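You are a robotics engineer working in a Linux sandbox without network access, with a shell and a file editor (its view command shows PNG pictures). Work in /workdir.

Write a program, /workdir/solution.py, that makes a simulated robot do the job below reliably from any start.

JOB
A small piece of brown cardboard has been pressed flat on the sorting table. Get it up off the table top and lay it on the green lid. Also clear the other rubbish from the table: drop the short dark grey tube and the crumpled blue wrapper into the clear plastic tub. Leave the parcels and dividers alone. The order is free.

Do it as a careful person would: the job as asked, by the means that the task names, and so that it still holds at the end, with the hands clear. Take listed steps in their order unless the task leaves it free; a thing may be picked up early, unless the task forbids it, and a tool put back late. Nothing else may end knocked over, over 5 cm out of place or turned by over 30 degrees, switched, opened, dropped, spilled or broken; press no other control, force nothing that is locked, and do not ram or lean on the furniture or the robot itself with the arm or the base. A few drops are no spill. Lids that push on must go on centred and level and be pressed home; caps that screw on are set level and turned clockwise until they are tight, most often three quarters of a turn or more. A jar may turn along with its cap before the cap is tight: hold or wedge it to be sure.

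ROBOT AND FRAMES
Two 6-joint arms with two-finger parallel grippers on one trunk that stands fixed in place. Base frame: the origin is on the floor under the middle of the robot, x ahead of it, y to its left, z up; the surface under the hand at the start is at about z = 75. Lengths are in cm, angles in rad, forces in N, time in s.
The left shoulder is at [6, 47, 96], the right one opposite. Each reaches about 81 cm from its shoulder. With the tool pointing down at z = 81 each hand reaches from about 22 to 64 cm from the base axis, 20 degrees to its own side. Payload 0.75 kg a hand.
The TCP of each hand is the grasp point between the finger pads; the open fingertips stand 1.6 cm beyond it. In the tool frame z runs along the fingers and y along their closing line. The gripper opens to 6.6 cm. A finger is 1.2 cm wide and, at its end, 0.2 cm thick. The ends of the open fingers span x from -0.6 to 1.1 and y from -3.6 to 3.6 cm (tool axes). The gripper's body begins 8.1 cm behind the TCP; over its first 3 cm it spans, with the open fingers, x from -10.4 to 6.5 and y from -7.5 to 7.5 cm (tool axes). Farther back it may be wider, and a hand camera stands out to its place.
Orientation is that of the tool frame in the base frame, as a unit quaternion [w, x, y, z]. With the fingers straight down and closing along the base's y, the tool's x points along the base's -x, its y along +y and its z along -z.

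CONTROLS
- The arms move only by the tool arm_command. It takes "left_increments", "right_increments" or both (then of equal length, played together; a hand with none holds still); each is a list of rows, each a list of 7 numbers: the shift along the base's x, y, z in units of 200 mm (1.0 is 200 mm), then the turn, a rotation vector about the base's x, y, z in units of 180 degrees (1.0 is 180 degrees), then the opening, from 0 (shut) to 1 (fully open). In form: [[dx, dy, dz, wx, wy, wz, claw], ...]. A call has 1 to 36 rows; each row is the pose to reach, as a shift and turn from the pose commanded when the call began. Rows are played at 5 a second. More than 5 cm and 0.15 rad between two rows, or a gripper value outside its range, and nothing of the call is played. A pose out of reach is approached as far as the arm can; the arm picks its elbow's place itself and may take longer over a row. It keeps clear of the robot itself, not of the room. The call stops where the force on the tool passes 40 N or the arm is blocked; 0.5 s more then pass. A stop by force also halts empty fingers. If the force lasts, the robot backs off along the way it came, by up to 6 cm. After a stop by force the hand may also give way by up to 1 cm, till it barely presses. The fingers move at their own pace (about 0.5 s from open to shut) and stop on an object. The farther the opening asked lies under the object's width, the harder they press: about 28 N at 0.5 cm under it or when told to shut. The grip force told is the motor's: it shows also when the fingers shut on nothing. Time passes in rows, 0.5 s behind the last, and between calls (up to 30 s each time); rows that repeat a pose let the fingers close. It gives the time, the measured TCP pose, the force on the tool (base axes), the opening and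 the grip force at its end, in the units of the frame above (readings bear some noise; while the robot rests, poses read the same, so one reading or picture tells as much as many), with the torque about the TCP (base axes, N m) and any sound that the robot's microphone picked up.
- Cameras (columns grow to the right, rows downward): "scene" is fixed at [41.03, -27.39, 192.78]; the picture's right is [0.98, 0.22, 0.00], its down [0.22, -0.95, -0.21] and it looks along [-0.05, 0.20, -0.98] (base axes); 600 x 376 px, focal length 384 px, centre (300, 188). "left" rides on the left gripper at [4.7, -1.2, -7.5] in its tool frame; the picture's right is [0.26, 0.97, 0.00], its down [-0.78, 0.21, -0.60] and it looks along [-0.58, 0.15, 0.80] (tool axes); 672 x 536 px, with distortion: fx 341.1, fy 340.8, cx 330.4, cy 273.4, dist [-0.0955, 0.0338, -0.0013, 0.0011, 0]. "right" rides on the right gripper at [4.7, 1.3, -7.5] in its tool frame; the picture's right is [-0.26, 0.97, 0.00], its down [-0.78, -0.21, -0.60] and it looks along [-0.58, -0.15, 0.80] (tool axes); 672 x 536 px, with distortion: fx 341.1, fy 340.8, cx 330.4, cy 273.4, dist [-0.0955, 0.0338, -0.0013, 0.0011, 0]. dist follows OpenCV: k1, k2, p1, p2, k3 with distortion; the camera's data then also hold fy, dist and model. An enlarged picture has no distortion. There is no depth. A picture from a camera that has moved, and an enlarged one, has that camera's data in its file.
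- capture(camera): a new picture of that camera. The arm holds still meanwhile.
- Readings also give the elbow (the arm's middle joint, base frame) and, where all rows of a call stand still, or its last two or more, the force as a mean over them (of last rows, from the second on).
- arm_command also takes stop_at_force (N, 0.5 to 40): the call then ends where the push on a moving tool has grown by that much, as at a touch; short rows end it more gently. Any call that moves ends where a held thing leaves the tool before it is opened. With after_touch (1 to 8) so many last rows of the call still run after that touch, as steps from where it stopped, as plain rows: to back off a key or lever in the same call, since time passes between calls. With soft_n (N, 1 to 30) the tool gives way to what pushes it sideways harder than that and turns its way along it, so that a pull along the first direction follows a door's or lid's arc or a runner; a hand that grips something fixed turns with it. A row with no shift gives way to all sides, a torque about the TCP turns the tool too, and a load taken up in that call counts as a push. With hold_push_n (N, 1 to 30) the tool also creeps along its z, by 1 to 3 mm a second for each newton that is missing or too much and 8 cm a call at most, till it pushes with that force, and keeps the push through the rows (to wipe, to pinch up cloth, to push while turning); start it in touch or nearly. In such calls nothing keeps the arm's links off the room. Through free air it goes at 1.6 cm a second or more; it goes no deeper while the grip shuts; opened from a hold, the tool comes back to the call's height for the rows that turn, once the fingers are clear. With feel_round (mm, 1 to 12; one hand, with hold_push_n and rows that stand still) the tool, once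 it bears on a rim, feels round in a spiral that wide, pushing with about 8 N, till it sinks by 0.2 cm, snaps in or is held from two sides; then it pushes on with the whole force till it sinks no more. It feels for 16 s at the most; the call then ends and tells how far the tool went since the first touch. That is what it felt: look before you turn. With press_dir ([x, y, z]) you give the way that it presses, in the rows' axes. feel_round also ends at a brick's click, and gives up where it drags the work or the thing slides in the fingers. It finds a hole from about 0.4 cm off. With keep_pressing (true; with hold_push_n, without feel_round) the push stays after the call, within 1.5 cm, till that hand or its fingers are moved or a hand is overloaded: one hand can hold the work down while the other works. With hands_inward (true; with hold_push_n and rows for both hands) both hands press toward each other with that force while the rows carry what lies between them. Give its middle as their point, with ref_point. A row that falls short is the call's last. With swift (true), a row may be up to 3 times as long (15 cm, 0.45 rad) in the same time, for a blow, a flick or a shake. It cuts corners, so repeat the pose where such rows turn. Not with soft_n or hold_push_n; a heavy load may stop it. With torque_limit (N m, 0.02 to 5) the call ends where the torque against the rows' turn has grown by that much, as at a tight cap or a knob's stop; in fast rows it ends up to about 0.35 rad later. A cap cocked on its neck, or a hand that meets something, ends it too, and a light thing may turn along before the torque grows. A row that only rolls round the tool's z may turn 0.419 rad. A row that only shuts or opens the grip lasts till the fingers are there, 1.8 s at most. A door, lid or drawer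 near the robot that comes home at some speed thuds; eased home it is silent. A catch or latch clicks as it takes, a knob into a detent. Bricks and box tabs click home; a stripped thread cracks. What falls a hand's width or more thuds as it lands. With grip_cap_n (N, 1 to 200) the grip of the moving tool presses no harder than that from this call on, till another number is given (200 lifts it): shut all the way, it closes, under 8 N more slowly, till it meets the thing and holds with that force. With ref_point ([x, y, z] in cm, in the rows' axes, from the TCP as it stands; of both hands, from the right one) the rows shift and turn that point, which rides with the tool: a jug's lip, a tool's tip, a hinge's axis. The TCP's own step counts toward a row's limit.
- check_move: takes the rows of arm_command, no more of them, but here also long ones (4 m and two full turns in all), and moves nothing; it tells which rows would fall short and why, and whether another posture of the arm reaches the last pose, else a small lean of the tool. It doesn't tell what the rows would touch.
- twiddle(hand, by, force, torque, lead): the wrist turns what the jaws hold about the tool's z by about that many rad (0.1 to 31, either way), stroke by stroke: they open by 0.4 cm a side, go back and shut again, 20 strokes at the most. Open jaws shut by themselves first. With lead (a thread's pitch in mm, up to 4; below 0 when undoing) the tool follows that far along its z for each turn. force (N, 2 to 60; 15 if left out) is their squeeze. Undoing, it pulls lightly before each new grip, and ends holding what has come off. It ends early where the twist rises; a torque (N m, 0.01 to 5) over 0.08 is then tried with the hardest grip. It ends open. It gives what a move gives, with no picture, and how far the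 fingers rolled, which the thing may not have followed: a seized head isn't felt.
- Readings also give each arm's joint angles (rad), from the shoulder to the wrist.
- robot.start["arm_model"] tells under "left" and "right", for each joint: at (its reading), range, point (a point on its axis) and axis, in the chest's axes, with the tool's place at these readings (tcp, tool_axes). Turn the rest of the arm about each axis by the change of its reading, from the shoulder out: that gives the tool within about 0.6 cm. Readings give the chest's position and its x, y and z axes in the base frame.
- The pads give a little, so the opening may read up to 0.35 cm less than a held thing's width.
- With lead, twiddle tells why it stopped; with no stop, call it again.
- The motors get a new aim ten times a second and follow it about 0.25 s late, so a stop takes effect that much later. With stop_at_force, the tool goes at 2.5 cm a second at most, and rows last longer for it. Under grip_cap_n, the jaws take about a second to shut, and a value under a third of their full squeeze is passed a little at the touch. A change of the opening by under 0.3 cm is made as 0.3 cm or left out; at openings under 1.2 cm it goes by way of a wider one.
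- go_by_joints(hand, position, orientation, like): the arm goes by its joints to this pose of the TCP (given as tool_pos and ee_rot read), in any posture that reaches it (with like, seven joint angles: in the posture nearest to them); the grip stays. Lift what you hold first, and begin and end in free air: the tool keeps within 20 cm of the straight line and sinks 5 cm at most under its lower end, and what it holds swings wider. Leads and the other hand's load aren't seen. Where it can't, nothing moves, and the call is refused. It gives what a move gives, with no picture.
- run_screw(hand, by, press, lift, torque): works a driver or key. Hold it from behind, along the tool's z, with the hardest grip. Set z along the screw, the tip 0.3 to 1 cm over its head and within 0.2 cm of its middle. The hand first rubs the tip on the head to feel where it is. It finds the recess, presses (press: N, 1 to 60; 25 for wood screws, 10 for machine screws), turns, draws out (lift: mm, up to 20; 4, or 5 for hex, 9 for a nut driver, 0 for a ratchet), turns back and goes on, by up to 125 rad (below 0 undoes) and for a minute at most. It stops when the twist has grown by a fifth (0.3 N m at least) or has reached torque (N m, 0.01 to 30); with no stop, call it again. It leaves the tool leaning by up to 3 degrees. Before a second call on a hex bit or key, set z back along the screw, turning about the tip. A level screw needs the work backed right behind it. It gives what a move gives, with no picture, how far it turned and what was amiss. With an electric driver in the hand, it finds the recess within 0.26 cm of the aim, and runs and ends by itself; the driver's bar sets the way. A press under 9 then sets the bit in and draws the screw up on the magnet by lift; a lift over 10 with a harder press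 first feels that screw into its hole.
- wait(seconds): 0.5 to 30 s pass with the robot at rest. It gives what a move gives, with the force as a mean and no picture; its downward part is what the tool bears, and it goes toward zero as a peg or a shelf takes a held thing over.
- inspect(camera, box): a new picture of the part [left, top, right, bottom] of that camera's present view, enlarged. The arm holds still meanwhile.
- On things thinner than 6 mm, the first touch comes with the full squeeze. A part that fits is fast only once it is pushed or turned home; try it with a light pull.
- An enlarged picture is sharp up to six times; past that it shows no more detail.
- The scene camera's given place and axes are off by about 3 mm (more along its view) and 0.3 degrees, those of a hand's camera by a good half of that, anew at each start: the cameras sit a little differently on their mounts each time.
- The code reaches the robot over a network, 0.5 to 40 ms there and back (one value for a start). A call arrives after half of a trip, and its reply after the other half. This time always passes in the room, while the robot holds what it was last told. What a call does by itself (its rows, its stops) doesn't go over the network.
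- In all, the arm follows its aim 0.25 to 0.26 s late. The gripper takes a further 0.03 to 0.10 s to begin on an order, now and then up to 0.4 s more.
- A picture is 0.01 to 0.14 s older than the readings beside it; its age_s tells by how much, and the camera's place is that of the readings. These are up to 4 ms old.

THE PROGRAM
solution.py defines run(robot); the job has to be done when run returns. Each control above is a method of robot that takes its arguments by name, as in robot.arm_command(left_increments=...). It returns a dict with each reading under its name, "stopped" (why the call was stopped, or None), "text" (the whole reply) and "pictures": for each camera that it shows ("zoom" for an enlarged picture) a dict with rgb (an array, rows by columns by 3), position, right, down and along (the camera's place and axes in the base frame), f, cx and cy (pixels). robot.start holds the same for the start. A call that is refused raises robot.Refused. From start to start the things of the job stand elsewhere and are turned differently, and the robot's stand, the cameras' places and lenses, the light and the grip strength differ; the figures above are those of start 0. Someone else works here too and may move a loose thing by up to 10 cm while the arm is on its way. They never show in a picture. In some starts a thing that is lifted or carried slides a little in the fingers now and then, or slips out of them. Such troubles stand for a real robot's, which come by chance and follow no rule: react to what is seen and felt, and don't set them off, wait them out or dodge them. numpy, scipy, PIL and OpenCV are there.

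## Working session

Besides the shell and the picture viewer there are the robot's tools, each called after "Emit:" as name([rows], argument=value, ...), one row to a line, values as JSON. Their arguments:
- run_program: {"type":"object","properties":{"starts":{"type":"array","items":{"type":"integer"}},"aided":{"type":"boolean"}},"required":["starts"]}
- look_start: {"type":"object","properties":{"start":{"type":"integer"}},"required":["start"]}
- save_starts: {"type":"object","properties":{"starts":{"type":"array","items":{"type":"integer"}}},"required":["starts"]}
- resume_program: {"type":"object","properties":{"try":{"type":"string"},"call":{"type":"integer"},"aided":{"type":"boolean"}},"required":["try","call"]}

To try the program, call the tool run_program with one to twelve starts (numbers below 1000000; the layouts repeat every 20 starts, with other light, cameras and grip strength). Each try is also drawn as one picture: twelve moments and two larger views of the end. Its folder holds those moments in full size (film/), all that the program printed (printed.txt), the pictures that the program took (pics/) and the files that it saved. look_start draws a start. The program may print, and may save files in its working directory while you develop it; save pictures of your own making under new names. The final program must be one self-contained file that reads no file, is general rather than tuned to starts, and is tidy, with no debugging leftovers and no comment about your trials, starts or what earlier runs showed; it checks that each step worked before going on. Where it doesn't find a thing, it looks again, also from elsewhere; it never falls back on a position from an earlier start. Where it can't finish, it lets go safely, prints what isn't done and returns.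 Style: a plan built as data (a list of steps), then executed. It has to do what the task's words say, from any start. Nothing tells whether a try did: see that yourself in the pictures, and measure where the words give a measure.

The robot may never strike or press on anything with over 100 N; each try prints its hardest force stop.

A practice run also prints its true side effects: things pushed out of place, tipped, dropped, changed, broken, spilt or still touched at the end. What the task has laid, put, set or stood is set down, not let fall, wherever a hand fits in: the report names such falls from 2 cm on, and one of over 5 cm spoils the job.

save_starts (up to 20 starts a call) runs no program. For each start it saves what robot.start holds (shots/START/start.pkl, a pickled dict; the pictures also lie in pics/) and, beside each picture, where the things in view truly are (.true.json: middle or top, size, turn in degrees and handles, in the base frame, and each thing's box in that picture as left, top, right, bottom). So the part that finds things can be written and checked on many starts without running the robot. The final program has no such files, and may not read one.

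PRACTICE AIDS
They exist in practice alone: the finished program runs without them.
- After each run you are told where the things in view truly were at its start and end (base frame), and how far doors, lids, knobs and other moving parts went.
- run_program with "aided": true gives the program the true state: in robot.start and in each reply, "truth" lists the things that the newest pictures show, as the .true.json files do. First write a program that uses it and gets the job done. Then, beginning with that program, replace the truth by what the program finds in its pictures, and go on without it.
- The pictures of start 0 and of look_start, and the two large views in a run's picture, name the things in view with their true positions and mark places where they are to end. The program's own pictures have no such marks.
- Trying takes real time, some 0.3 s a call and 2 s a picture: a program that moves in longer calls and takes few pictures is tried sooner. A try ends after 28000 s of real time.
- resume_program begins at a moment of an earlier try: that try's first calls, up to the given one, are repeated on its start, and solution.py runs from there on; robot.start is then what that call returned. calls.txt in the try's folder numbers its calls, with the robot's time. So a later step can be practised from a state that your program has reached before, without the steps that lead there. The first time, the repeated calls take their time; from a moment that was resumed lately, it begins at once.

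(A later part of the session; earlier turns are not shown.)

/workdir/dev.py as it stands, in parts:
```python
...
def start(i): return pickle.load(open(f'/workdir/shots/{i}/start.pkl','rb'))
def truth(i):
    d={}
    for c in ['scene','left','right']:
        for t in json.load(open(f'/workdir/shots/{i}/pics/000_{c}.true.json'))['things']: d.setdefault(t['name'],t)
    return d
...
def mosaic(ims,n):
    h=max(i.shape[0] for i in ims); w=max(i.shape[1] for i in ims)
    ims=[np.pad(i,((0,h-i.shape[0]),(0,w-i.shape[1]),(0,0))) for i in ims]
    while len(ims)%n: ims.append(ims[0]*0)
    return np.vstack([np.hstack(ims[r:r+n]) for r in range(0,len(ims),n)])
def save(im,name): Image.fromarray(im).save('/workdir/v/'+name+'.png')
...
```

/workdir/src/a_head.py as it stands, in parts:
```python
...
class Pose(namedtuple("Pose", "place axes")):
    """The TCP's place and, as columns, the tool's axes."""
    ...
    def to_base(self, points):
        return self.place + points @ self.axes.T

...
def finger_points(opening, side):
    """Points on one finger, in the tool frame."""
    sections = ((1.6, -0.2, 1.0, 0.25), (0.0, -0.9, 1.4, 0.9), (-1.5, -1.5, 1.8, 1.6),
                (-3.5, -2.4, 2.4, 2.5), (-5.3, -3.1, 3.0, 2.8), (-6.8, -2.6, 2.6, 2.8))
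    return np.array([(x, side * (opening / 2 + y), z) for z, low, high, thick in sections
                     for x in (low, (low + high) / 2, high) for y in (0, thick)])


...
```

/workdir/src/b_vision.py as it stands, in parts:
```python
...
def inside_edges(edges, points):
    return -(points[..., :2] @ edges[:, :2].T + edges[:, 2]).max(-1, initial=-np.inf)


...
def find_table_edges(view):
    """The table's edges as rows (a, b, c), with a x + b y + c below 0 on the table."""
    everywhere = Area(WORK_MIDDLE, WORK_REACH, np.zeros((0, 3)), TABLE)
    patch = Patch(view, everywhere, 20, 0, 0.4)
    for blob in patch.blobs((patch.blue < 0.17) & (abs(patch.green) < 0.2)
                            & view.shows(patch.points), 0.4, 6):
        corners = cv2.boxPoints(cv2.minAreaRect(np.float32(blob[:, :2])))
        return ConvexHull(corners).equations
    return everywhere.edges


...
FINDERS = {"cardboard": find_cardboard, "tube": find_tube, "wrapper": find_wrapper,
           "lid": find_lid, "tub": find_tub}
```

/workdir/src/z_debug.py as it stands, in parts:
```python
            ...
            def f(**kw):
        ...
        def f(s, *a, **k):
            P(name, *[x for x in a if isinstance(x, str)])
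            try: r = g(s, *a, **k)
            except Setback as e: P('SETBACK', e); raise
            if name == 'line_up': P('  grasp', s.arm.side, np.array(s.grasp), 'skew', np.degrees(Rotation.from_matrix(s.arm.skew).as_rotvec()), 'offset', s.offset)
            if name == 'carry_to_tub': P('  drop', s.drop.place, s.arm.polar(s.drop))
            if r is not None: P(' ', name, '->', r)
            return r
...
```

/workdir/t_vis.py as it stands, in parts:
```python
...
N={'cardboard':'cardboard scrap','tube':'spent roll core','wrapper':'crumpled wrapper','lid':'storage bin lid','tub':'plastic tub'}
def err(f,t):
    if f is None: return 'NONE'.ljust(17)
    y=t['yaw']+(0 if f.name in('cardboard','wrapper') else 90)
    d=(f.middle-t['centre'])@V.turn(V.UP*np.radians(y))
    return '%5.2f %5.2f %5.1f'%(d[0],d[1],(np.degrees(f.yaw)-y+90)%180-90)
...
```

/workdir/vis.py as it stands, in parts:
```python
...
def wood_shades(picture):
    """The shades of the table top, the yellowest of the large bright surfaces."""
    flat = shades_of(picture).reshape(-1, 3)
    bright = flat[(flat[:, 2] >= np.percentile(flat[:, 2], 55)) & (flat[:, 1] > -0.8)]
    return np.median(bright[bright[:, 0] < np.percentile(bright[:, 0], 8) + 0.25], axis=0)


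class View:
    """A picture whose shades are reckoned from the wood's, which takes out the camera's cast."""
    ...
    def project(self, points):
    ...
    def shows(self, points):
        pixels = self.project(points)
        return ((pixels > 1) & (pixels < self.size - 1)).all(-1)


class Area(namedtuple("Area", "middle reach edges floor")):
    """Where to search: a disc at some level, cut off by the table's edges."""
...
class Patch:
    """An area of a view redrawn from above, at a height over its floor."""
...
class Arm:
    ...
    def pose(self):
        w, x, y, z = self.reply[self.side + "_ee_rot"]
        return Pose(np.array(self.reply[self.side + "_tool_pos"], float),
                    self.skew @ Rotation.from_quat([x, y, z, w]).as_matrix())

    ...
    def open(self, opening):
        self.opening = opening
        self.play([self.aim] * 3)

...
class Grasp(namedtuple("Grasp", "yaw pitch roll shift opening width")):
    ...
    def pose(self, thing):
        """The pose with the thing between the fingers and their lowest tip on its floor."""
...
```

```bash
cd /workdir && cat src/e_job.py src/z_debug.py mk.sh dev.py t_vis.py t_plan.py
```

```text
# --------------------------------------------------------------- the steps

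class Job:
    """What is known about the table, and the steps that can be taken on it."""

    def __init__(self, robot):
        self.robot = robot
        self.arms = [Arm(robot, "left"), Arm(robot, "right")]
        self.wood = wood_shades(robot.start["pictures"]["scene"])
        self.scene = View(robot.start["pictures"]["scene"], self.wood)
        self.edges = find_table_edges(self.scene)
        self.things = {}
        self.arm = self.grasp = None
        self.load = None           # points on the held thing, in the tool frame
        self.offset = np.zeros(3)  # from where the scene camera sees a place to where the hand finds it

    def obstacles(self, *but):
        return [ROBOT_STAND] + [self.for_hand(name) for name in self.things if name not in but]

    def for_hand(self, name):
        return self.things[name]._replace(middle=self.things[name].middle + self.offset)

    def find(self, name, view, middle, reach):
        lid = self.things.get("lid")
        on_lid = name in GRIP_FORCE and reach < 15 and lid and lid.outside(middle) < 0
        return FINDERS[name](view, Area(middle, reach, self.edges, LID_TOP if on_lid else TABLE))

    def zoom(self, middle, reach):
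        """An enlarged scene picture that shows `reach` all round a point."""
        size, distance = self.scene.size, np.linalg.norm(middle - self.scene.eye)
        half = size / 2 * np.clip(2 * reach * self.scene.picture["f"] / distance / size[1], 1 / 6, 0.9)
        centre = np.clip(self.scene.project(middle), half, size - half)
        box = [int(value) for value in (*(centre - half), *(centre + half))]
        return View(self.robot.inspect(camera="scene", box=box)["pictures"]["zoom"], self.wood)

    def look_closely(self, name, middle, reach=4.0):
        return self.find(name, self.zoom(middle, reach + 3 + 0.7 * SIZE[name][0]), middle, reach)

    def sightings(self, name, place):
        """Look for a thing in the whole scene, then part by part, then with each hand's camera."""
        if name in self.things:
            yield self.look_closely(name, self.things[name].middle)
        if place in self.things and name != place:
            yield self.look_closely(name, at_height(self.things[place].middle, TABLE), 10.0)
        for x, y in product((32, 58), (-36, -12, 12, 34)):
            rough = self.look_closely(name, np.array([x, y, TABLE]), 19.0)
            yield rough and self.look_closely(name, rough.middle)
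        for arm in self.arms:
            for x, y in ((30, 30), (30, 5), (45, 18)):
                arm.move(Pose(np.array([x, y * arm.sign, 102.0]), TOOL_DOWN))
                yield self.find(name, arm.view(), arm.pose.place + (8, 0, 0), 24.0)
            arm.park()

    def locate(self, name, place):
        seen = next(filter(None, self.sightings(name, place)), None)
        self.things.pop(name, None)
        if seen is None:
            raise Setback(f"the {name} is nowhere to be seen")
        self.things[name] = seen

    def arrived(self, name, place):
        depth = 4.5 if place == "lid" else 1.0
        return self.things[place].outside(self.things[name].middle) < -depth

    def check_hold(self):
        if not 0.55 * self.grasp.width < self.arm.width < self.grasp.opening - 0.15:
            raise Setback(f"it is not between the fingers, which read {self.arm.width} cm")

    def sight(self, thing, reach):
        """The thing as the hand's camera shows it, with its heading kept on the same side."""
        seen = FINDERS[thing.name](self.arm.view(), Area(thing.middle, reach, self.edges[:0], thing.floor))
        if seen is None or apart(seen.middle, thing.middle) > reach - 1:
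            raise Setback("it is not where it was seen")
        return seen._replace(yaw=thing.yaw + wrap(seen.yaw - thing.yaw, np.pi))

    def has_moved(self, place):
        """Look again at the lid or the tub, and note where it is if someone has moved it."""
        before = self.things[place]
        seen = self.look_closely(place, before.middle, 12.0)
        if seen and (apart(seen.middle, before.middle) > 1.5 or abs(wrap(seen.yaw - before.yaw, np.pi)) > 0.3):
            self.things[place] = seen
        return self.things[place] is not before

    def survey(self, name, place):
        """With the arms out of the way, see where everything is."""
        for arm in self.arms:
            arm.park()
        self.scene = View(self.robot.capture(camera="scene")["pictures"]["scene"], self.wood)
        self.edges = find_table_edges(self.scene)
        self.offset = np.zeros(3)
        seen = (self.find(other, self.scene, WORK_MIDDLE, WORK_REACH) for other in FINDERS)
        self.things = {thing.name: thing for thing in seen if thing}
        self.locate(place, place)
        self.locate(name, place)

    def make_room(self, name, place):
        """Where the fingers cannot stand on both sides of a flat thing, slide it into the clear."""
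        thing, lid = self.things[name], self.things[place]
        arm = self.arm = min(self.arms, key=lambda a: apart(a.shoulder, lid.middle))
        propped = thing.floor == TABLE and lid.outside(thing.outline(TABLE)).min() < -0.5
        footholds = thing.points(0.0, np.array([-0.5, 0.5]) * FULL_OPENING, TABLE)
        if (not propped and inside_edges(self.edges, footholds).min() > 0.3
                and choose_grasp(arm, thing, self.obstacles(name))[1] < 1.4):
            return
        way = choose_clear_spot(arm, thing, self.obstacles(name), self.edges) - thing.middle
        lead = 1.2 * way / np.linalg.norm(way)
        press = choose_press(arm, thing.middle + lead, thing.middle + lead + way, self.obstacles(name, place))
        arm.opening = FULL_OPENING
        arm.move(press.shifted(18 * UP))
        arm.settle(press.shifted(4 * UP), 0.4)
        press = press.shifted(self.sight(thing, 3.5).middle - thing.middle)
        arm.shut(GRIP_FORCE[name])
        arm.settle(press.shifted(2.2 * UP), 0.4)
        if not arm.feel_down(press, 1.0):
            raise Setback("the fingertips do not meet it")
        arm.move(arm.aim.shifted(way), 0.3, hold_push_n=3, press_dir=[0, 0, -1])
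        arm.aim = arm.pose
        self.survey(name, place)
        if apart(self.things[name].middle, thing.middle + way) > 2.5:
            raise Setback("it has not slid into the clear")

    def line_up(self, name, place):
        """Come down over the thing, looking at it from three heights to centre and level the hand."""
        thing = self.things[name]
        options = []
        for arm in self.arms:
            grasp, cost = choose_grasp(arm, thing, self.obstacles(name))
            stretch = apart(arm.shoulder, self.things[place].middle)
            if grasp and stretch < (70 if place == "lid" else 78):
                options.append((cost + 0.1 * max(0, stretch - 62), arm, grasp))
        if not options:
            raise Setback("no hand has room to take it")
        _, arm, grasp = min(options, key=lambda option: option[0])
        self.arm, self.grasp = arm, grasp
        arm.opening = FULL_OPENING
        arm.move(grasp.pose(thing).shifted(19 * UP))

        lowest = SIZE[name][2] + 1.5
        heights, middles = [], []
        for height in (17, (17 + lowest) / 2, lowest):
            arm.settle(grasp.pose(thing).shifted(height * UP), 0.5)
            thing = self.sight(thing, 3.0 if middles else 5.5)
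            heights.append(arm.pose.place[2] - thing.middle[2])
            middles.append(thing.middle)
            if arm.opening != grasp.opening:
                arm.open(grasp.opening)

        # A hand that leans from its readings sees the thing drift in step with its height.
        drift, middle = np.polyfit(heights, middles, 1)
        if np.abs(middles - middle - np.outer(heights, drift)).max() > 0.3 or np.linalg.norm(drift) > 0.17:
            raise Setback("it shifted while the hand came down")
        arm.set_skew(turn(np.cross(UP, drift)))
        self.offset = np.clip(at_height(middle - self.things[name].middle, 0), -1.5, 1.5)
        self.things[name] = thing._replace(middle=middle - self.offset)

    def straddle(self, name, place):
        """Lower the open fingers on either side of the thing."""
        arm, grasp, thing = self.arm, self.grasp, self.for_hand(name)
        height = SIZE[name][2]
        for _ in range(3):
            arm.settle(grasp.pose(thing).shifted((height + 1.0) * UP), 0.25, 1.0)
            thing = self.sight(thing, 2.5)
            goal = grasp.pose(thing)
            if name == "wrapper":
                arm.feel_down(goal, -0.8, 0.35)
                if arm.pose.place[2] - goal.place[2] < 1.5:
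                    break
            elif arm.feel_down(goal, 1.2) and arm.pose.place[2] - goal.place[2] < 1.1:
                if name == "tube":
                    break
                thing = self.sight(thing, 2.5)
                along, across, _ = arm.pose.to_tool(thing.middle) - FINGERTIPS
                if abs(across) < 0.45 and abs(along) < 0.9:
                    break
        else:
            raise Setback("the fingers do not come down beside it")
        self.things[name] = thing._replace(middle=thing.middle - self.offset)

    def take(self, name, place):
        """Close gently on the thing and lift it just clear of the table and the lid."""
        arm, thing = self.arm, self.for_hand(name)
        pose = self.grasp.pose(thing)
        arm.shut(GRIP_FORCE[name])
        for _ in range(2):
            if name != "wrapper" and arm.width > self.grasp.width + 0.4:
                arm.move(arm.aim.shifted(0.25 * UP))
                arm.shut(GRIP_FORCE[name])
        self.check_hold()
        length, width, height = SIZE[name]
        if name == "wrapper":
            body = [thing.outline(thing.floor + share * height, (scale * length, scale * width))
                    for share, scale in ((0.1, 0.7), (0.5, 1.0), (0.9, 0.7))]
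            body.append(thing.points(np.array([-0.63, 0.63]) * length, 0.0, thing.floor + height / 2))
        else:
            body = [thing.outline(thing.floor), thing.outline(thing.floor + height)]
        self.load = pose.to_tool(np.vstack(body))
        lifted = at_height(pose.place, arm.pose.place[2] + LID_TOP + 1.5 - thing.floor)
        arm.settle(Pose(lifted, pose.axes), 0.7, 0.6)
        self.check_hold()

    def carry_to_lid(self, name, place):
        """Carry the thing level and low to the middle of the lid."""
        arm = self.arm
        level = Pose(arm.pose.place, self.grasp.pose(self.for_hand(name)).axes)
        self.has_moved(place)
        for _ in range(3):
            level = choose_lay(arm, self.for_hand(place), level, self.obstacles(name, place))
            arm.settle(level.shifted(0.3 * UP), 0.8, 1.5)
            self.check_hold()
            if not self.has_moved(place):
                return
        raise Setback("the lid does not stay in its place")

    def lay_down(self, name, place):
        """Lower the thing till it rests on the lid, and only then let go."""
        arm = self.arm
        goal = Pose(at_height(arm.pose.place, LID_TOP + FINGERTIPS[2]), arm.pose.axes)
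        if not arm.feel_down(goal, 1.3):
            raise Setback("the lid is not under the hand")
        self.let_go()

    def carry_to_tub(self, name, place):
        """Carry the thing low toward the tub, then up and over its rim."""
        arm = self.arm
        hand = np.vstack([gripper_points(self.grasp.opening), self.load])
        for _ in range(3):
            tub = self.for_hand(place)
            self.drop, _ = choose_drop(arm, tub, self.load, self.grasp.opening)
            if self.drop is None:
                raise Setback("the tub is out of reach")
            start = low = arm.aim
            for distance in range(2, 30, 2):
                ahead = start.shifted(distance * heading(bearing(tub.middle - start.place)))
                spare = room(ahead.to_base(hand), self.obstacles(name, place))
                if tub.clearance(ahead.to_base(hand)) < 5 or spare < 0.3 or arm.strain(ahead.shifted(12 * UP)) > 1:
                    break
                low = ahead
            arm.move(low, 2.0)
            way = arm.path(low, self.drop, np.linspace(0, 1, 8))
            z = TUB_RIM + 2.5 - min((hand @ pose.axes[2]).min() for pose in way)
            arm.rise(z)
            self.check_hold()
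            if self.has_moved(place):
                continue
            arm.settle(Pose(at_height(self.drop.place, max(z, self.drop.place[2])), self.drop.axes), 0.5, 2.0)
            self.check_hold()
            if not self.has_moved(place):
                return
        raise Setback("the tub does not stay in its place")

    def drop_in(self, name, place):
        """Lower the thing into the tub's mouth and let go."""
        arm = self.arm
        arm.move(arm.aim.shifted(self.drop.place - arm.pose.place), 1.0)
        if np.linalg.norm(self.drop.place - arm.pose.place) > 2.0:
            raise Setback("the hand does not get into the tub's mouth")
        self.let_go()

    def let_go(self):
        self.arm.open(self.grasp.opening)
        self.load = None
        self.arm.move(self.arm.aim.shifted(3 * UP), 0.8)

    def confirm(self, name, place):
        self.survey(name, place)
        if not self.arrived(name, place):
            raise Setback(f"it has not ended up at the {place}")

    def recover(self):
        """Set down whatever is still held, open the hand and take it up out of the way."""
        arm = self.arm
        if arm is None:
            return
        if self.load is not None and arm.width > 0.55 * self.grasp.width:
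            pose = arm.pose
            arm.feel_down(pose.shifted(UP * (TABLE - pose.to_base(self.load)[:, 2].min())), 0.5, 0.35)
        self.load = None
        if arm.opening == 0 and arm.width > 0.5:
            arm.open(min(FULL_OPENING, arm.width + 1.5))
        arm.park()


# ---------------------------------------------------------------- the plan

Step = namedtuple("Step", "action thing place")


def build_plan():
    pick = [Job.line_up, Job.straddle, Job.take]
    into_tub = [Job.survey, *pick, Job.carry_to_tub, Job.drop_in, Job.confirm]
    onto_lid = [Job.survey, Job.make_room, *pick, Job.carry_to_lid, Job.lay_down, Job.confirm]
    errands = [("tube", "tub", into_tub), ("wrapper", "tub", into_tub), ("cardboard", "lid", onto_lid)]
    return [Step(action, thing, place) for thing, place, actions in errands for action in actions]


def execute(job, plan):
    """Take the steps in turn. After a setback that thing's steps begin anew. Returns what is not done."""
    setbacks = {step.thing: 0 for step in plan}
    undone = {}
    pending = list(plan)
    while pending:
        action, thing, place = pending.pop(0)
        others = [step for step in pending if step.thing != thing]
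        try:
            action(job, thing, place)
            if action is Job.survey and job.arrived(thing, place):
                pending = others
        except (Setback, job.robot.Refused) as trouble:
            print(f"{thing}, {action.__name__}: {trouble}")
            for _ in range(3):
                try:
                    job.recover()
                    break
                except (Setback, job.robot.Refused) as hitch:
                    print(f"{thing}, recover: {hitch}")
            setbacks[thing] += 1
            if setbacks[thing] < ATTEMPTS:
                pending = [step for step in plan if step.thing == thing] + others
            else:
                pending, undone[thing] = others, place
    return undone


def run(robot):
    undone = execute(Job(robot), build_plan())
    for thing, place in undone.items():
        print(f"Not done: the {thing} could not be brought to the {place}.")
    if not undone:
        print("Done: the tube and the wrapper are in the tub, and the cardboard lies on the lid.")


# ---- development tracing only
_run = run
def run(robot):
    import time, traceback
    np.set_printoptions(precision=2, suppress=True, linewidth=200)
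    log = open('trace.txt', 'w'); n = [0]
    def P(*a): print(*a, file=log, flush=True)
    class R:
        start = robot.start; Refused = robot.Refused
        def __getattr__(s, k):
            def f(**kw):
                n[0] += 1
                r = getattr(robot, k)(**kw)
                if k == 'arm_command':
                    h = 'left' if 'left_increments' in kw else 'right'
                    P('   ', n[0], r['clock'], h[0], len(kw[h+'_increments']), r[h+'_tool_pos'], 'F', r[h+'_contact_force'], 'g', r[h+'_grip_width'], r[h+'_grasp_force'], r['stopped'] or '', *[l for l in r['text'].split('\n') if 'sound' in l or 'short' in l or 'heard' in l])
                else:
                    P('   ', n[0], k, kw, [(t['name'][:9], t['centre'], t['yaw'], t['tilt']) for t in r.get('truth') or [] if t['name'][:2] in ('ca','sp','cr')])
                return r
            return f
    def trace(cls, name):
        g = getattr(cls, name)
        def f(s, *a, **k):
            P(name, *[x for x in a if isinstance(x, str)])
            try: r = g(s, *a, **k)
            except Setback as e: P('SETBACK', e); raise
            if name == 'line_up': P('  grasp', s.arm.side, np.array(s.grasp), 'skew', np.degrees(Rotation.from_matrix(s.arm.skew).as_rotvec()), 'offset', s.offset)
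            if name == 'carry_to_tub': P('  drop', s.drop.place, s.arm.polar(s.drop))
            if r is not None: P(' ', name, '->', r)
            return r
        f.__name__ = name; setattr(cls, name, f)
    for k in 'survey make_room line_up straddle take carry_to_lid lay_down carry_to_tub drop_in confirm recover has_moved'.split(): trace(Job, k)
    trace(Arm, 'feel_down')
    for k, g in list(FINDERS.items()):
        def f(v, a, g=g, k=k):
            r = g(v, a); P('      find', k, a.reach, r and (r.middle, round(np.degrees(r.yaw), 1))); return r
        FINDERS[k] = f
    t = time.process_time(); _run(R()); P('cpu', time.process_time() - t)
cd /workdir; cat src/[a-e]_*.py > vis.py; if [ "$1" = final ]; then cp vis.py solution.py; else cat vis.py src/z_debug.py > solution.py; fi
import pickle,json,numpy as np,cv2
from PIL import Image
def start(i): return pickle.load(open(f'/workdir/shots/{i}/start.pkl','rb'))
def truth(i):
    d={}
    for c in ['scene','left','right']:
        for t in json.load(open(f'/workdir/shots/{i}/pics/000_{c}.true.json'))['things']: d.setdefault(t['name'],t)
    return d
def project(p,P):
    P=np.asarray(P,float); d=P-np.asarray(p['position'])
    z=d@np.asarray(p['along']); x=d@np.asarray(p['right'])/z; y=d@np.asarray(p['down'])/z
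    if p.get('dist') is not None:
        k1,k2,p1,p2,k3=p['dist']; r2=x*x+y*y; k=1+k1*r2+k2*r2**2+k3*r2**3
        x,y=x*k+2*p1*x*y+p2*(r2+2*x*x), y*k+p1*(r2+2*y*y)+2*p2*x*y
    u=p['f']*x+p['cx']; v=p.get('fy',p['f'])*y+p['cy']
    return np.stack([np.where(z>0,u,-1e4),np.where(z>0,v,-1e4)],-1)
def ortho(p,z=75,xr=(0,90),yr=(-70,60),s=4):
    xs=np.arange(xr[1],xr[0],-1/s); ys=np.arange(yr[1],yr[0],-1/s)
    X,Y=np.meshgrid(xs,ys,indexing='ij')
    uv=project(p,np.stack([X,Y,X*0+z],-1)).astype(np.float32)-0.5
    return cv2.remap(p['rgb'],uv[...,0],uv[...,1],cv2.INTER_LINEAR)
def mosaic(ims,n):
    h=max(i.shape[0] for i in ims); w=max(i.shape[1] for i in ims)
    ims=[np.pad(i,((0,h-i.shape[0]),(0,w-i.shape[1]),(0,0))) for i in ims]
    while len(ims)%n: ims.append(ims[0]*0)
    return np.vstack([np.hstack(ims[r:r+n]) for r in range(0,len(ims),n)])
def save(im,name): Image.fromarray(im).save('/workdir/v/'+name+'.png')
def loadpic(path):
    p=json.load(open(path[:-4]+'.json')); p={k:(np.array(v) if isinstance(v,list) else v) for k,v in p.items()}
    p['rgb']=np.array(Image.open(path).convert('RGB')); return p
import time,glob,sys
from dev import *
import vis as V
np.set_printoptions(precision=2,suppress=True,linewidth=220)
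N={'cardboard':'cardboard scrap','tube':'spent roll core','wrapper':'crumpled wrapper','lid':'storage bin lid','tub':'plastic tub'}
def err(f,t):
    if f is None: return 'NONE'.ljust(17)
    y=t['yaw']+(0 if f.name in('cardboard','wrapper') else 90)
    d=(f.middle-t['centre'])@V.turn(V.UP*np.radians(y))
    return '%5.2f %5.2f %5.1f'%(d[0],d[1],(np.degrees(f.yaw)-y+90)%180-90)
if __name__=='__main__':
  for i in (1,2,3,4,5,6,7,8,9,11,13,15):
    LL=pickle.load(open(f'runs/007_start{i}/log.pkl','rb')); L={l['tag']:l for l in LL}; T=truth(i)
    wood={c:V.View(p).wood for c,p in start(i)['pictures'].items()}
    v=V.View(L['ref']['pic'],wood['scene']); t0=time.time()
    print(i,'wide',' | '.join(err(V.FINDERS[n](v,np.array([45,0,75.]),48),T[N[n]]) for n in N),'%.1f'%(time.time()-t0))
    print(i,'zoom',' | '.join(err(V.FINDERS[n](V.View(L[N[n]]['pic'],wood['scene']),np.array(T[N[n]]['centre']),5),T[N[n]]) for n in N))
    for n in ('cardboard','wrapper','tube'):
        o=[]
        for l in LL:
            if l['cam'] in('left','right') and l['tag'].startswith(N[n]):
                t=[t for t in l['truth'] if t['name']==N[n]]
                o.append(err(V.FINDERS[n](V.View(l['pic'],wood[l['cam']]),np.array(l['read'][l['cam']+'_tool_pos']),10),t[0]) if t else '-')
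        print('  ',n[:4],' | '.join(o),end='\n' if n!='wrapper' else '')
import time
from dev import *
from t_vis import N
import vis as V
np.set_printoptions(precision=2,suppress=True,linewidth=220)
for i in range(20):
    class R: start=globals()['start'](i)
    j=V.Job(R); T=truth(i)
    j.things={n:V.Thing(n,np.array(T[m]['centre']),np.radians(T[m]['yaw']+(5 if n in('cardboard','wrapper') else 90))) for n,m in N.items()}
    o=[]; t0=time.time()
    for n in('tube','wrapper','cardboard'):
        arm=j.arms[n=='cardboard']; th=j.things[n]
        g,c=V.choose_grasp(arm,th,j.obstacles(n)); s=f'{np.degrees(g[:3]).round().astype(int) if g else None} {c:.2f}'
        if g and n!='cardboard':
            l,w,h=V.SIZE[n]
            body=[th.outline(75),th.outline(75+h)] if n=='tube' else [th.outline(75+a*h,(b*l,b*w)) for a,b in((.1,.7),(.5,1),(.9,.7))]+[th.points(np.array([-.63,.63])*l,0.,75+h/2)]
            load=g.pose(th).to_tool(np.vstack(body))
            p,c=V.choose_drop(arm,j.things['tub'],load,g.opening)
            if p: q=arm.polar(p); s+=f' z{q[2]:.0f} yaw{np.degrees(q[3]):.0f} lean{np.degrees(np.linalg.norm(q[4:])):.0f} in{-j.things["tub"].outside(p.to_base(load)).max()-.4:.1f} c{c:.1f}'
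            else: s+=' NODROP'
        o.append(s); del j.things[n]
    print(i,' | '.join(o),'edge %.1f'%(30-V.inside_edges(j.edges,np.array([30,-10,0.]))),'%.1fs'%(time.time()-t0))
```

```bash
cd /workdir && cat > t_edge.py <<'E'
from dev import *
import vis as V
ims=[]
for i in (0,8,12,15,16,17,18,19):
    p=start(i)['pictures']['scene']; v=V.View(p,V.wood_shades(p))
    ev=V.Area(V.WORK_MIDDLE,V.WORK_REACH,np.zeros((0,3)),75.)
    pa=V.Patch(v,ev,20,0,0.4)
    m=(pa.blue<0.17)&(abs(pa.green)<0.2)&v.shows(pa.points)
    im=cv2.remap(p['rgb'],np.float32(v.project(pa.points)-.5),None,1)
    im[m]=im[m]//2+np.array([100,0,0],np.uint8)
    ims.append(np.ascontiguousarray(im.transpose(1,0,2)[::-1,::-1]))
save(mosaic(ims,4),'edge')
E
python3 t_edge.py
```

```text
(no output)
```

View /workdir/v/edge.png

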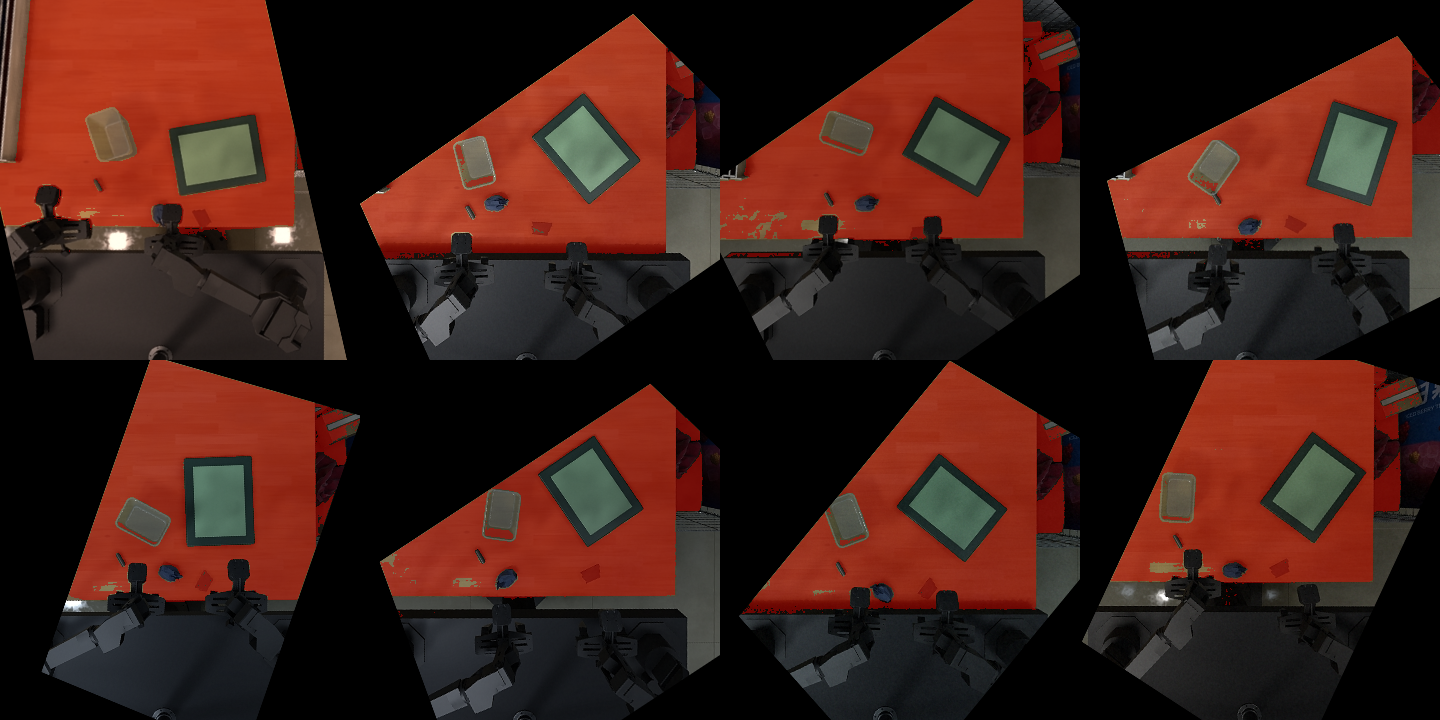

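```bash
cd /workdir && python3 - <<'E'
s=open('src/b_vision.py').read()
old=s[s.index("        corners = cv2.boxPoints(cv2.minAreaRect(np.float32(blob[:, :2])))"):s.index("    return everywhere.edges")]
new='''        near_strip = blob[blob[:, 0] < blob[:, 0].min() + 18, :2]
        return ConvexHull(np.vstack([near_strip, near_strip + (100, 0)])).equations
'''
s=s.replace(old,new)
open('src/b_vision.py','w').write(s)
s=open('t_vis.py').read()
s=s[:s.index("if __name__")]+'''if __name__=='__main__':
  for i in (1,2,3,4,5,6,7,8,9,11,13,15):
    LL=pickle.load(open(f'runs/007_start{i}/log.pkl','rb')); L={l['tag']:l for l in LL}; T=truth(i)
    wood={c:V.wood_shades(p) for c,p in start(i)['pictures'].items()}
    v=V.View(L['ref']['pic'],wood['scene']); t0=time.time(); E=V.find_table_edges(v)
    print(i,'edge %.1f %d'%(30-V.inside_edges(E,np.array([30,-10,0.])),len(E)))
    print(i,'wide',' | '.join(err(V.FINDERS[n](v,V.Area(V.WORK_MIDDLE,V.WORK_REACH,E,75.)),T[N[n]]) for n in N),'%.1f'%(time.time()-t0))
    print(i,'zoom',' | '.join(err(V.FINDERS[n](V.View(L[N[n]]['pic'],wood['scene']),V.Area(np.array(T[N[n]]['centre']),4,E,75.)),T[N[n]]) for n in N))
    for n in ('cardboard','wrapper','tube'):
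        o=[]
        for l in LL:
            if l['cam'] in('left','right') and l['tag'].startswith(N[n]):
                t=[t for t in l['truth'] if t['name']==N[n]]
                w,x,y,z=l['read'][l['cam']+'_ee_rot']; pose=V.Pose(np.array(l['read'][l['cam']+'_tool_pos']),V.Rotation.from_quat([x,y,z,w]).as_matrix())
                bl=[pose.to_base(f[f[:,2]>-4]) for f in (V.finger_points(6.6,s) for s in(1,-1))]
                o.append(err(V.FINDERS[n](V.View(l['pic'],wood[l['cam']],bl),V.Area(np.array(t[0]['centre'])+1,5.5,E[:0],75.)),t[0]) if t else '-')
        print('  ',n[:4],' | '.join(o),end='\\n' if n!='wrapper' else '')
'''
open('t_vis.py','w').write(s)
E
sh mk.sh; python3 t_vis.py
```

```text
1 edge 16.7 12
1 wide -0.20  0.22  -8.5 |  0.38  0.25  -0.3 | -0.77 -0.17   7.7 |  0.00 -0.47  -0.3 |  0.27  0.67  -0.4 1.2
1 zoom -0.10  0.41   5.0 |  0.46  0.19   0.6 | -0.91 -0.18   5.7 | -0.02 -0.44  -0.3 |  0.21  0.45  -0.6
   card -1.13  0.47   6.5 | -0.91  0.29   6.5 | -0.65  0.05   6.5 | -0.47 -0.08   6.5 | -0.41 -0.12   6.5
   wrap -0.36 -0.13   9.2 | -0.39 -0.19   8.4 | -0.47 -0.40   7.3   tube -0.32  0.02   5.2 |  0.06  0.17   5.3 |  0.42  0.19   5.5
2 edge 20.0 9
2 wide -0.01  0.71  -4.0 |  0.07  0.72  -2.1 | -0.30  0.24   9.2 | -0.27 -0.00   0.7 | -0.42 -0.71  -1.0 1.1
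2 zoom -0.08  0.54   5.0 | -0.14  0.62  -0.5 | -0.36  0.07   9.2 | -0.25 -0.05   0.7 | -0.22 -0.56   0.6
   card -0.68  0.55   0.5 | -0.68  0.30   1.0 | -0.61  0.01   0.5 | -0.59 -0.11  -0.5 | -0.63 -0.15  -0.5
   wrap -0.29 -0.54   6.8 | -0.32 -0.28   5.0 | -0.34 -0.10   3.7   tube  0.73  0.18   1.3 |  0.49  0.16   1.0 |  0.38  0.09   0.8
3 edge 20.6 11
3 wide  0.22  0.14   4.5 | -0.36 -0.19  -0.0 | -0.97  0.24   9.9 | -0.45 -0.28   0.3 | -0.03 -0.33  -0.8 1.2
3 zoom  0.23  0.32   4.5 | -0.18 -0.25  -0.2 | -1.08  0.19   8.4 | -0.46 -0.26   0.3 | -0.03 -0.48  -0.8
   card -0.03  1.61   4.5 | -0.01  1.27   4.5 |  0.09  0.85   4.5 |  0.07  0.58   6.0 |  0.08  0.52   6.0
   wrap -1.66 -0.67   4.7 | -1.24 -0.11   3.1 | -1.07  0.25   1.8   tube  1.16 -0.58  -1.3 |  0.53 -0.55  -1.9 |  0.14 -0.50  -2.1
4 edge 19.9 9
4 wide -0.48  0.74   6.5 | -0.30  0.53   1.5 | -0.48  0.38   4.6 | -0.72  0.62   0.2 |  0.08 -0.59  -0.5 1.1
4 zoom -0.44  0.67   5.0 | -0.15  0.47   0.3 | -0.49  0.36   6.6 | -0.74  0.64   0.2 |  0.27 -0.56  -0.2
   card  0.64 -0.35   6.5 |  0.39 -0.12   6.5 |  0.25  0.17   6.5 |  0.10  0.35   6.5 |  0.05  0.42   6.5
   wrap -1.39 -0.07   5.4 | -1.19  0.11   4.1 | -1.10  0.11   3.1   tube -0.17 -0.62   0.2 | -0.16 -0.47   0.2 | -0.13 -0.39   0.0
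5 edge 25.4 11
5 wide -1.09  0.57   4.5 | -0.12  0.53  -0.0 | -1.02 -0.34   5.7 | -0.37 -0.60   0.2 |  0.24 -0.50  -0.4 1.1
5 zoom -0.72  0.54   5.0 | -0.14  0.51  -0.2 | -1.06 -0.37   7.1 | -0.34 -0.66   0.2 |  0.22 -0.49  -0.1
   card  1.17 -0.97   6.5 |  0.65 -0.64   6.5 |  0.17 -0.18   8.0 | -0.22  0.12   8.0 | -0.51  0.20   7.5
   wrap -2.16  1.25   4.2 | -1.81  0.98   2.7 | -1.51  0.75   1.8   tube  0.89  1.38  -1.3 |  0.56  0.94  -2.0 |  0.42  0.62  -2.1
6 edge 21.1 11
6 wide  0.08  0.06   6.0 |  0.21 -0.13  -0.4 | -0.36  0.29   6.0 |  0.11 -0.02   0.1 | -0.11  0.01  -0.2 1.1
6 zoom  0.08 -0.01   4.5 |  0.18 -0.04  -0.4 | -0.36  0.25   6.0 |  0.06  0.03   0.1 | -0.09  0.08  -0.4
   card -0.88  1.56   6.0 | -0.75  1.12   6.0 | -0.58  0.60   6.0 |  0.81  0.33   6.0 | -0.30  0.15   4.0
   wrap -1.36 -1.27   7.7 | -1.15 -0.70   7.4 | -0.95 -0.35   7.4   tube -1.18  0.04   3.1 | -0.56  0.16   3.8 | -0.12  0.24   4.1
7 edge 21.0 9
7 wide  0.41 -0.18   1.5 |  0.02  0.26   1.5 | -0.89 -0.25  -1.1 |  0.49 -0.00  -0.3 | -0.14 -0.51   0.4 1.1
7 zoom  0.39 -0.10   4.5 | -0.06  0.54  -0.6 | -0.83 -0.30   3.5 |  0.52  0.10  -0.5 | -0.08 -0.49   0.5
   card  0.19  0.64   7.0 |  0.08  0.53   7.0 | -0.10  0.42   7.0 | -0.19  0.37   7.0 | -0.20  0.33   7.0
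   wrap  0.04  0.63   5.9 | -0.10  0.47   4.9 | -0.22  0.34   4.0   tube  0.10 -0.92   0.3 |  0.10 -0.69   0.4 |  0.19 -0.52   0.4
8 edge 14.9 14
8 wide -0.58  0.85   5.0 | -0.85  0.06  -0.0 | -0.32 -0.62   3.9 |  0.63 -0.08   0.3 |  0.78  0.10  -0.0 1.1
8 zoom -0.54  0.79   3.5 | -0.83  0.09  -0.9 | -0.30 -0.62   6.1 |  0.73 -0.20   0.3 |  0.74  0.15   0.4
   card -0.91 -0.51   6.0 | -1.20 -0.47   6.5 | -0.77 -0.32   7.5 | -0.51 -0.26   7.5 | -0.52 -0.26   7.5
   wrap -0.79  0.53   2.3 | -0.73  0.24   0.5 | -0.76  0.08   0.3   tube  0.64 -0.20  -2.6 |  0.40 -0.09  -2.8 |  0.26 -0.06  -3.2
9 edge 21.0 16
9 wide -0.66  0.38   5.5 |  1.08  0.18  -1.8 | -0.76  0.62   3.1 |  0.32 -0.60  -0.3 |  0.88 -0.64   0.1 1.1
9 zoom -0.56  0.42   4.5 |  0.96  0.18   0.1 | -0.60  0.64   2.8 |  0.32 -0.57  -0.3 |  0.69 -0.62   0.5
   card -0.67 -1.06   4.5 | -0.48 -0.76   4.5 | -0.30 -0.35   4.5 | -2.39 -0.61   4.0 | -0.20 -0.02   3.0
   wrap -0.88  1.34   2.3 | -0.76  0.82  -0.0 | -0.70  0.45  -0.6   tube  1.33  0.21  -3.7 |  0.81  0.02  -4.5 |  0.51 -0.11  -4.8
11 edge 20.2 11
11 wide -0.92  0.17   5.5 |  0.15  1.16  -1.1 | -0.13 -0.77  -0.3 | -0.13 -0.67  -0.2 |  1.31  0.01   0.6 1.1
11 zoom -0.84 -0.28   4.5 |  0.22  1.16  -0.4 | -0.22 -0.74   1.3 | -0.15 -0.66  -0.2 |  1.06  0.13  -0.2
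   card  0.24 -0.03   3.0 |  0.27  0.05   3.0 |  0.32  0.09   3.0 |  0.30 -0.01   5.5 |  0.32  0.10   4.5
   wrap  0.16 -0.31   4.5 |  0.04 -0.35   4.5 | -0.15 -0.38   3.5   tube -0.29  0.48   0.5 | -0.05  0.48   0.8 |  0.08  0.42   0.8
13 edge 16.1 10
13 wide -0.26  0.08   5.5 |  0.12  0.33   0.1 | -0.53 -0.05   4.0 |  0.26  0.15  -0.3 |  0.39  0.01   0.5 1.1
13 zoom -0.14  0.11   5.5 |  0.03  0.29   0.2 | -0.50 -0.08   4.0 |  0.20  0.12  -0.2 |  0.26  0.03  -0.6
   card  0.22 -0.34   7.0 |  0.25 -0.12   7.0 |  0.20  0.09   7.0 |  0.70  0.13   6.0 |  0.65  0.13   6.0
   wrap -1.91 -0.74   2.7 | -1.64 -0.54   2.5 | -1.41 -0.34   2.8   tube -1.67 -0.39  -0.8 | -1.00 -0.26   0.3 | -0.56 -0.10   0.5
15 edge 21.4 16
15 wide -0.82 -0.40   4.5 | -0.94 -1.12  -2.5 |  0.26 -0.18   7.2 |  0.53 -0.55   0.2 |  0.33 -0.60  -0.2 1.1
15 zoom -0.84 -0.48   5.0 | -0.52 -0.68  -2.1 |  0.42 -0.13   6.4 |  0.48 -0.59   0.2 |  0.37 -0.61  -0.4
   card  0.23 -0.43   6.5 |  0.13 -0.30   6.5 |  0.03 -0.17   5.0 | -0.16 -0.06   5.0 | -0.17  0.00   6.0
   wrap -0.13 -1.54   8.0 | -0.20 -1.14   7.6 | -0.25 -0.83   7.0   tube -1.12 -0.76   3.3 | -0.67 -0.53   4.2 | -0.31 -0.35   4.3
```

Emit:
run_program(starts=[0,1,2,6], aided=true)

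```text
start 0: the program ran to its end; ended at 198 s after 170 calls; force stops 0; side effects: none; picture: runs/008_start0/film.png
truly, at the start (base frame, cm): cardboard scrap middle [30.1, -14.2, 75.2], turned -157.0 degrees; storage bin lid middle [55.2, -20.3, 75.8], turned -170.0 degrees; spent roll core middle [43.0, 27.0, 75.8], turned -60.0 degrees; plastic tub middle [61.0, 18.4, 81.2], turned 109.0 degrees; crumpled wrapper middle [31.0, 2.1, 77.2], turned -169.0 degrees
truly, at the end (base frame, cm): cardboard scrap middle [52.6, -21.4, 76.9], turned -157.0 degrees; storage bin lid middle [55.1, -20.8, 75.8], turned -170.0 degrees; spent roll core middle [67.4, 20.1, 76.2], turned -162.0 degrees; plastic tub middle [61.0, 18.4, 81.2], turned 109.0 degrees; crumpled wrapper middle [61.9, 17.0, 77.6], turned -150.0 degrees
Done: the tube and the wrapper are in the tub, and the cardboard lies on the lid.

start 1: the program ran to its end; ended at 208 s after 186 calls; force stops 0; side effects: none; picture: runs/008_start1/film.png
truly, at the start (base frame, cm): cardboard scrap middle [26.2, -29.9, 75.2], turned -108.0 degrees; storage bin lid middle [56.4, -29.0, 75.8], turned -10.0 degrees; spent roll core middle [33.0, 17.0, 75.8], turned -60.0 degrees; plastic tub middle [53.1, 12.1, 81.2], turned -112.0 degrees; crumpled wrapper middle [24.1, -6.5, 77.2], turned 149.0 degrees
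truly, at the end (base frame, cm): cardboard scrap middle [53.4, -29.2, 76.9], turned -108.0 degrees; storage bin lid middle [56.7, -29.2, 75.8], turned -10.0 degrees; spent roll core middle [56.7, 11.5, 76.2], turned -25.0 degrees; plastic tub middle [53.1, 12.1, 81.2], turned -113.0 degrees; crumpled wrapper middle [52.9, 13.6, 78.3], turned 153.0 degrees; parcel middle [55.9, 68.9, 105.4], turned -86.0 degrees; parcel middle [55.4, 69.6, 96.5], turned -96.0 degrees; parcel middle [54.9, 71.3, 88.1], turned -85.0 degrees; parcel middle [53.2, 70.4, 79.5], turned -92.0 degrees
Done: the tube and the wrapper are in the tub, and the cardboard lies on the lid.

start 2: the program ran to its end; ended at 174 s after 162 calls; force stops 0; side effects: none; picture: runs/008_start2/film.png
truly, at the start (base frame, cm): cardboard scrap middle [29.8, -19.0, 75.2], turned 55.0 degrees; storage bin lid middle [62.1, -28.5, 75.8], turned -153.0 degrees; spent roll core middle [38.0, 22.0, 75.8], turned -60.0 degrees; plastic tub middle [56.1, 13.4, 81.2], turned 152.0 degrees; crumpled wrapper middle [28.0, 5.4, 77.2], turned 111.0 degrees
truly, at the end (base frame, cm): cardboard scrap middle [57.4, -29.3, 76.9], turned 52.0 degrees; storage bin lid middle [62.9, -28.7, 75.8], turned -152.0 degrees; plastic tub middle [56.1, 13.4, 81.2], turned 152.0 degrees; crumpled wrapper middle [56.8, 10.1, 77.7], turned 70.0 degrees; parcel middle [60.1, 72.2, 114.4], turned -97.0 degrees; parcel middle [60.9, 73.9, 105.4], turned -86.0 degrees; parcel middle [60.4, 74.5, 96.5], turned -96.0 degrees; parcel middle [59.9, 76.3, 88.1], turned -85.0 degrees
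Done: the tube and the wrapper are in the tub, and the cardboard lies on the lid.

start 6: the program ran to its end; ended at 233 s after 210 calls; force stops 0; side effects: none; picture: runs/008_start6/film.png
truly, at the start (base frame, cm): cardboard scrap middle [30.5, -9.1, 75.2], turned 54.0 degrees; storage bin lid middle [58.5, -23.7, 75.8], turned -61.0 degrees; spent roll core middle [38.0, 17.0, 75.8], turned -60.0 degrees; plastic tub middle [63.9, 8.2, 81.2], turned 76.0 degrees; crumpled wrapper middle [27.2, 5.7, 77.2], turned -53.0 degrees
truly, at the end (base frame, cm): cardboard scrap middle [55.2, -26.6, 76.9], turned 52.0 degrees; storage bin lid middle [58.4, -24.3, 75.8], turned -61.0 degrees; spent roll core middle [62.5, 5.7, 76.2], turned -121.0 degrees; plastic tub middle [63.8, 8.5, 81.2], turned 76.0 degrees; crumpled wrapper middle [62.1, 9.5, 77.6], turned -22.0 degrees; parcel middle [59.9, 71.3, 88.1], turned -85.0 degrees; parcel middle [58.2, 70.4, 79.5], turned -92.0 degrees
tube, line_up: it is not where it was seen
tube, drop_in: the hand does not get into the tub's mouth
Done: the tube and the wrapper are in the tub, and the cardboard lies on the lid.
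```

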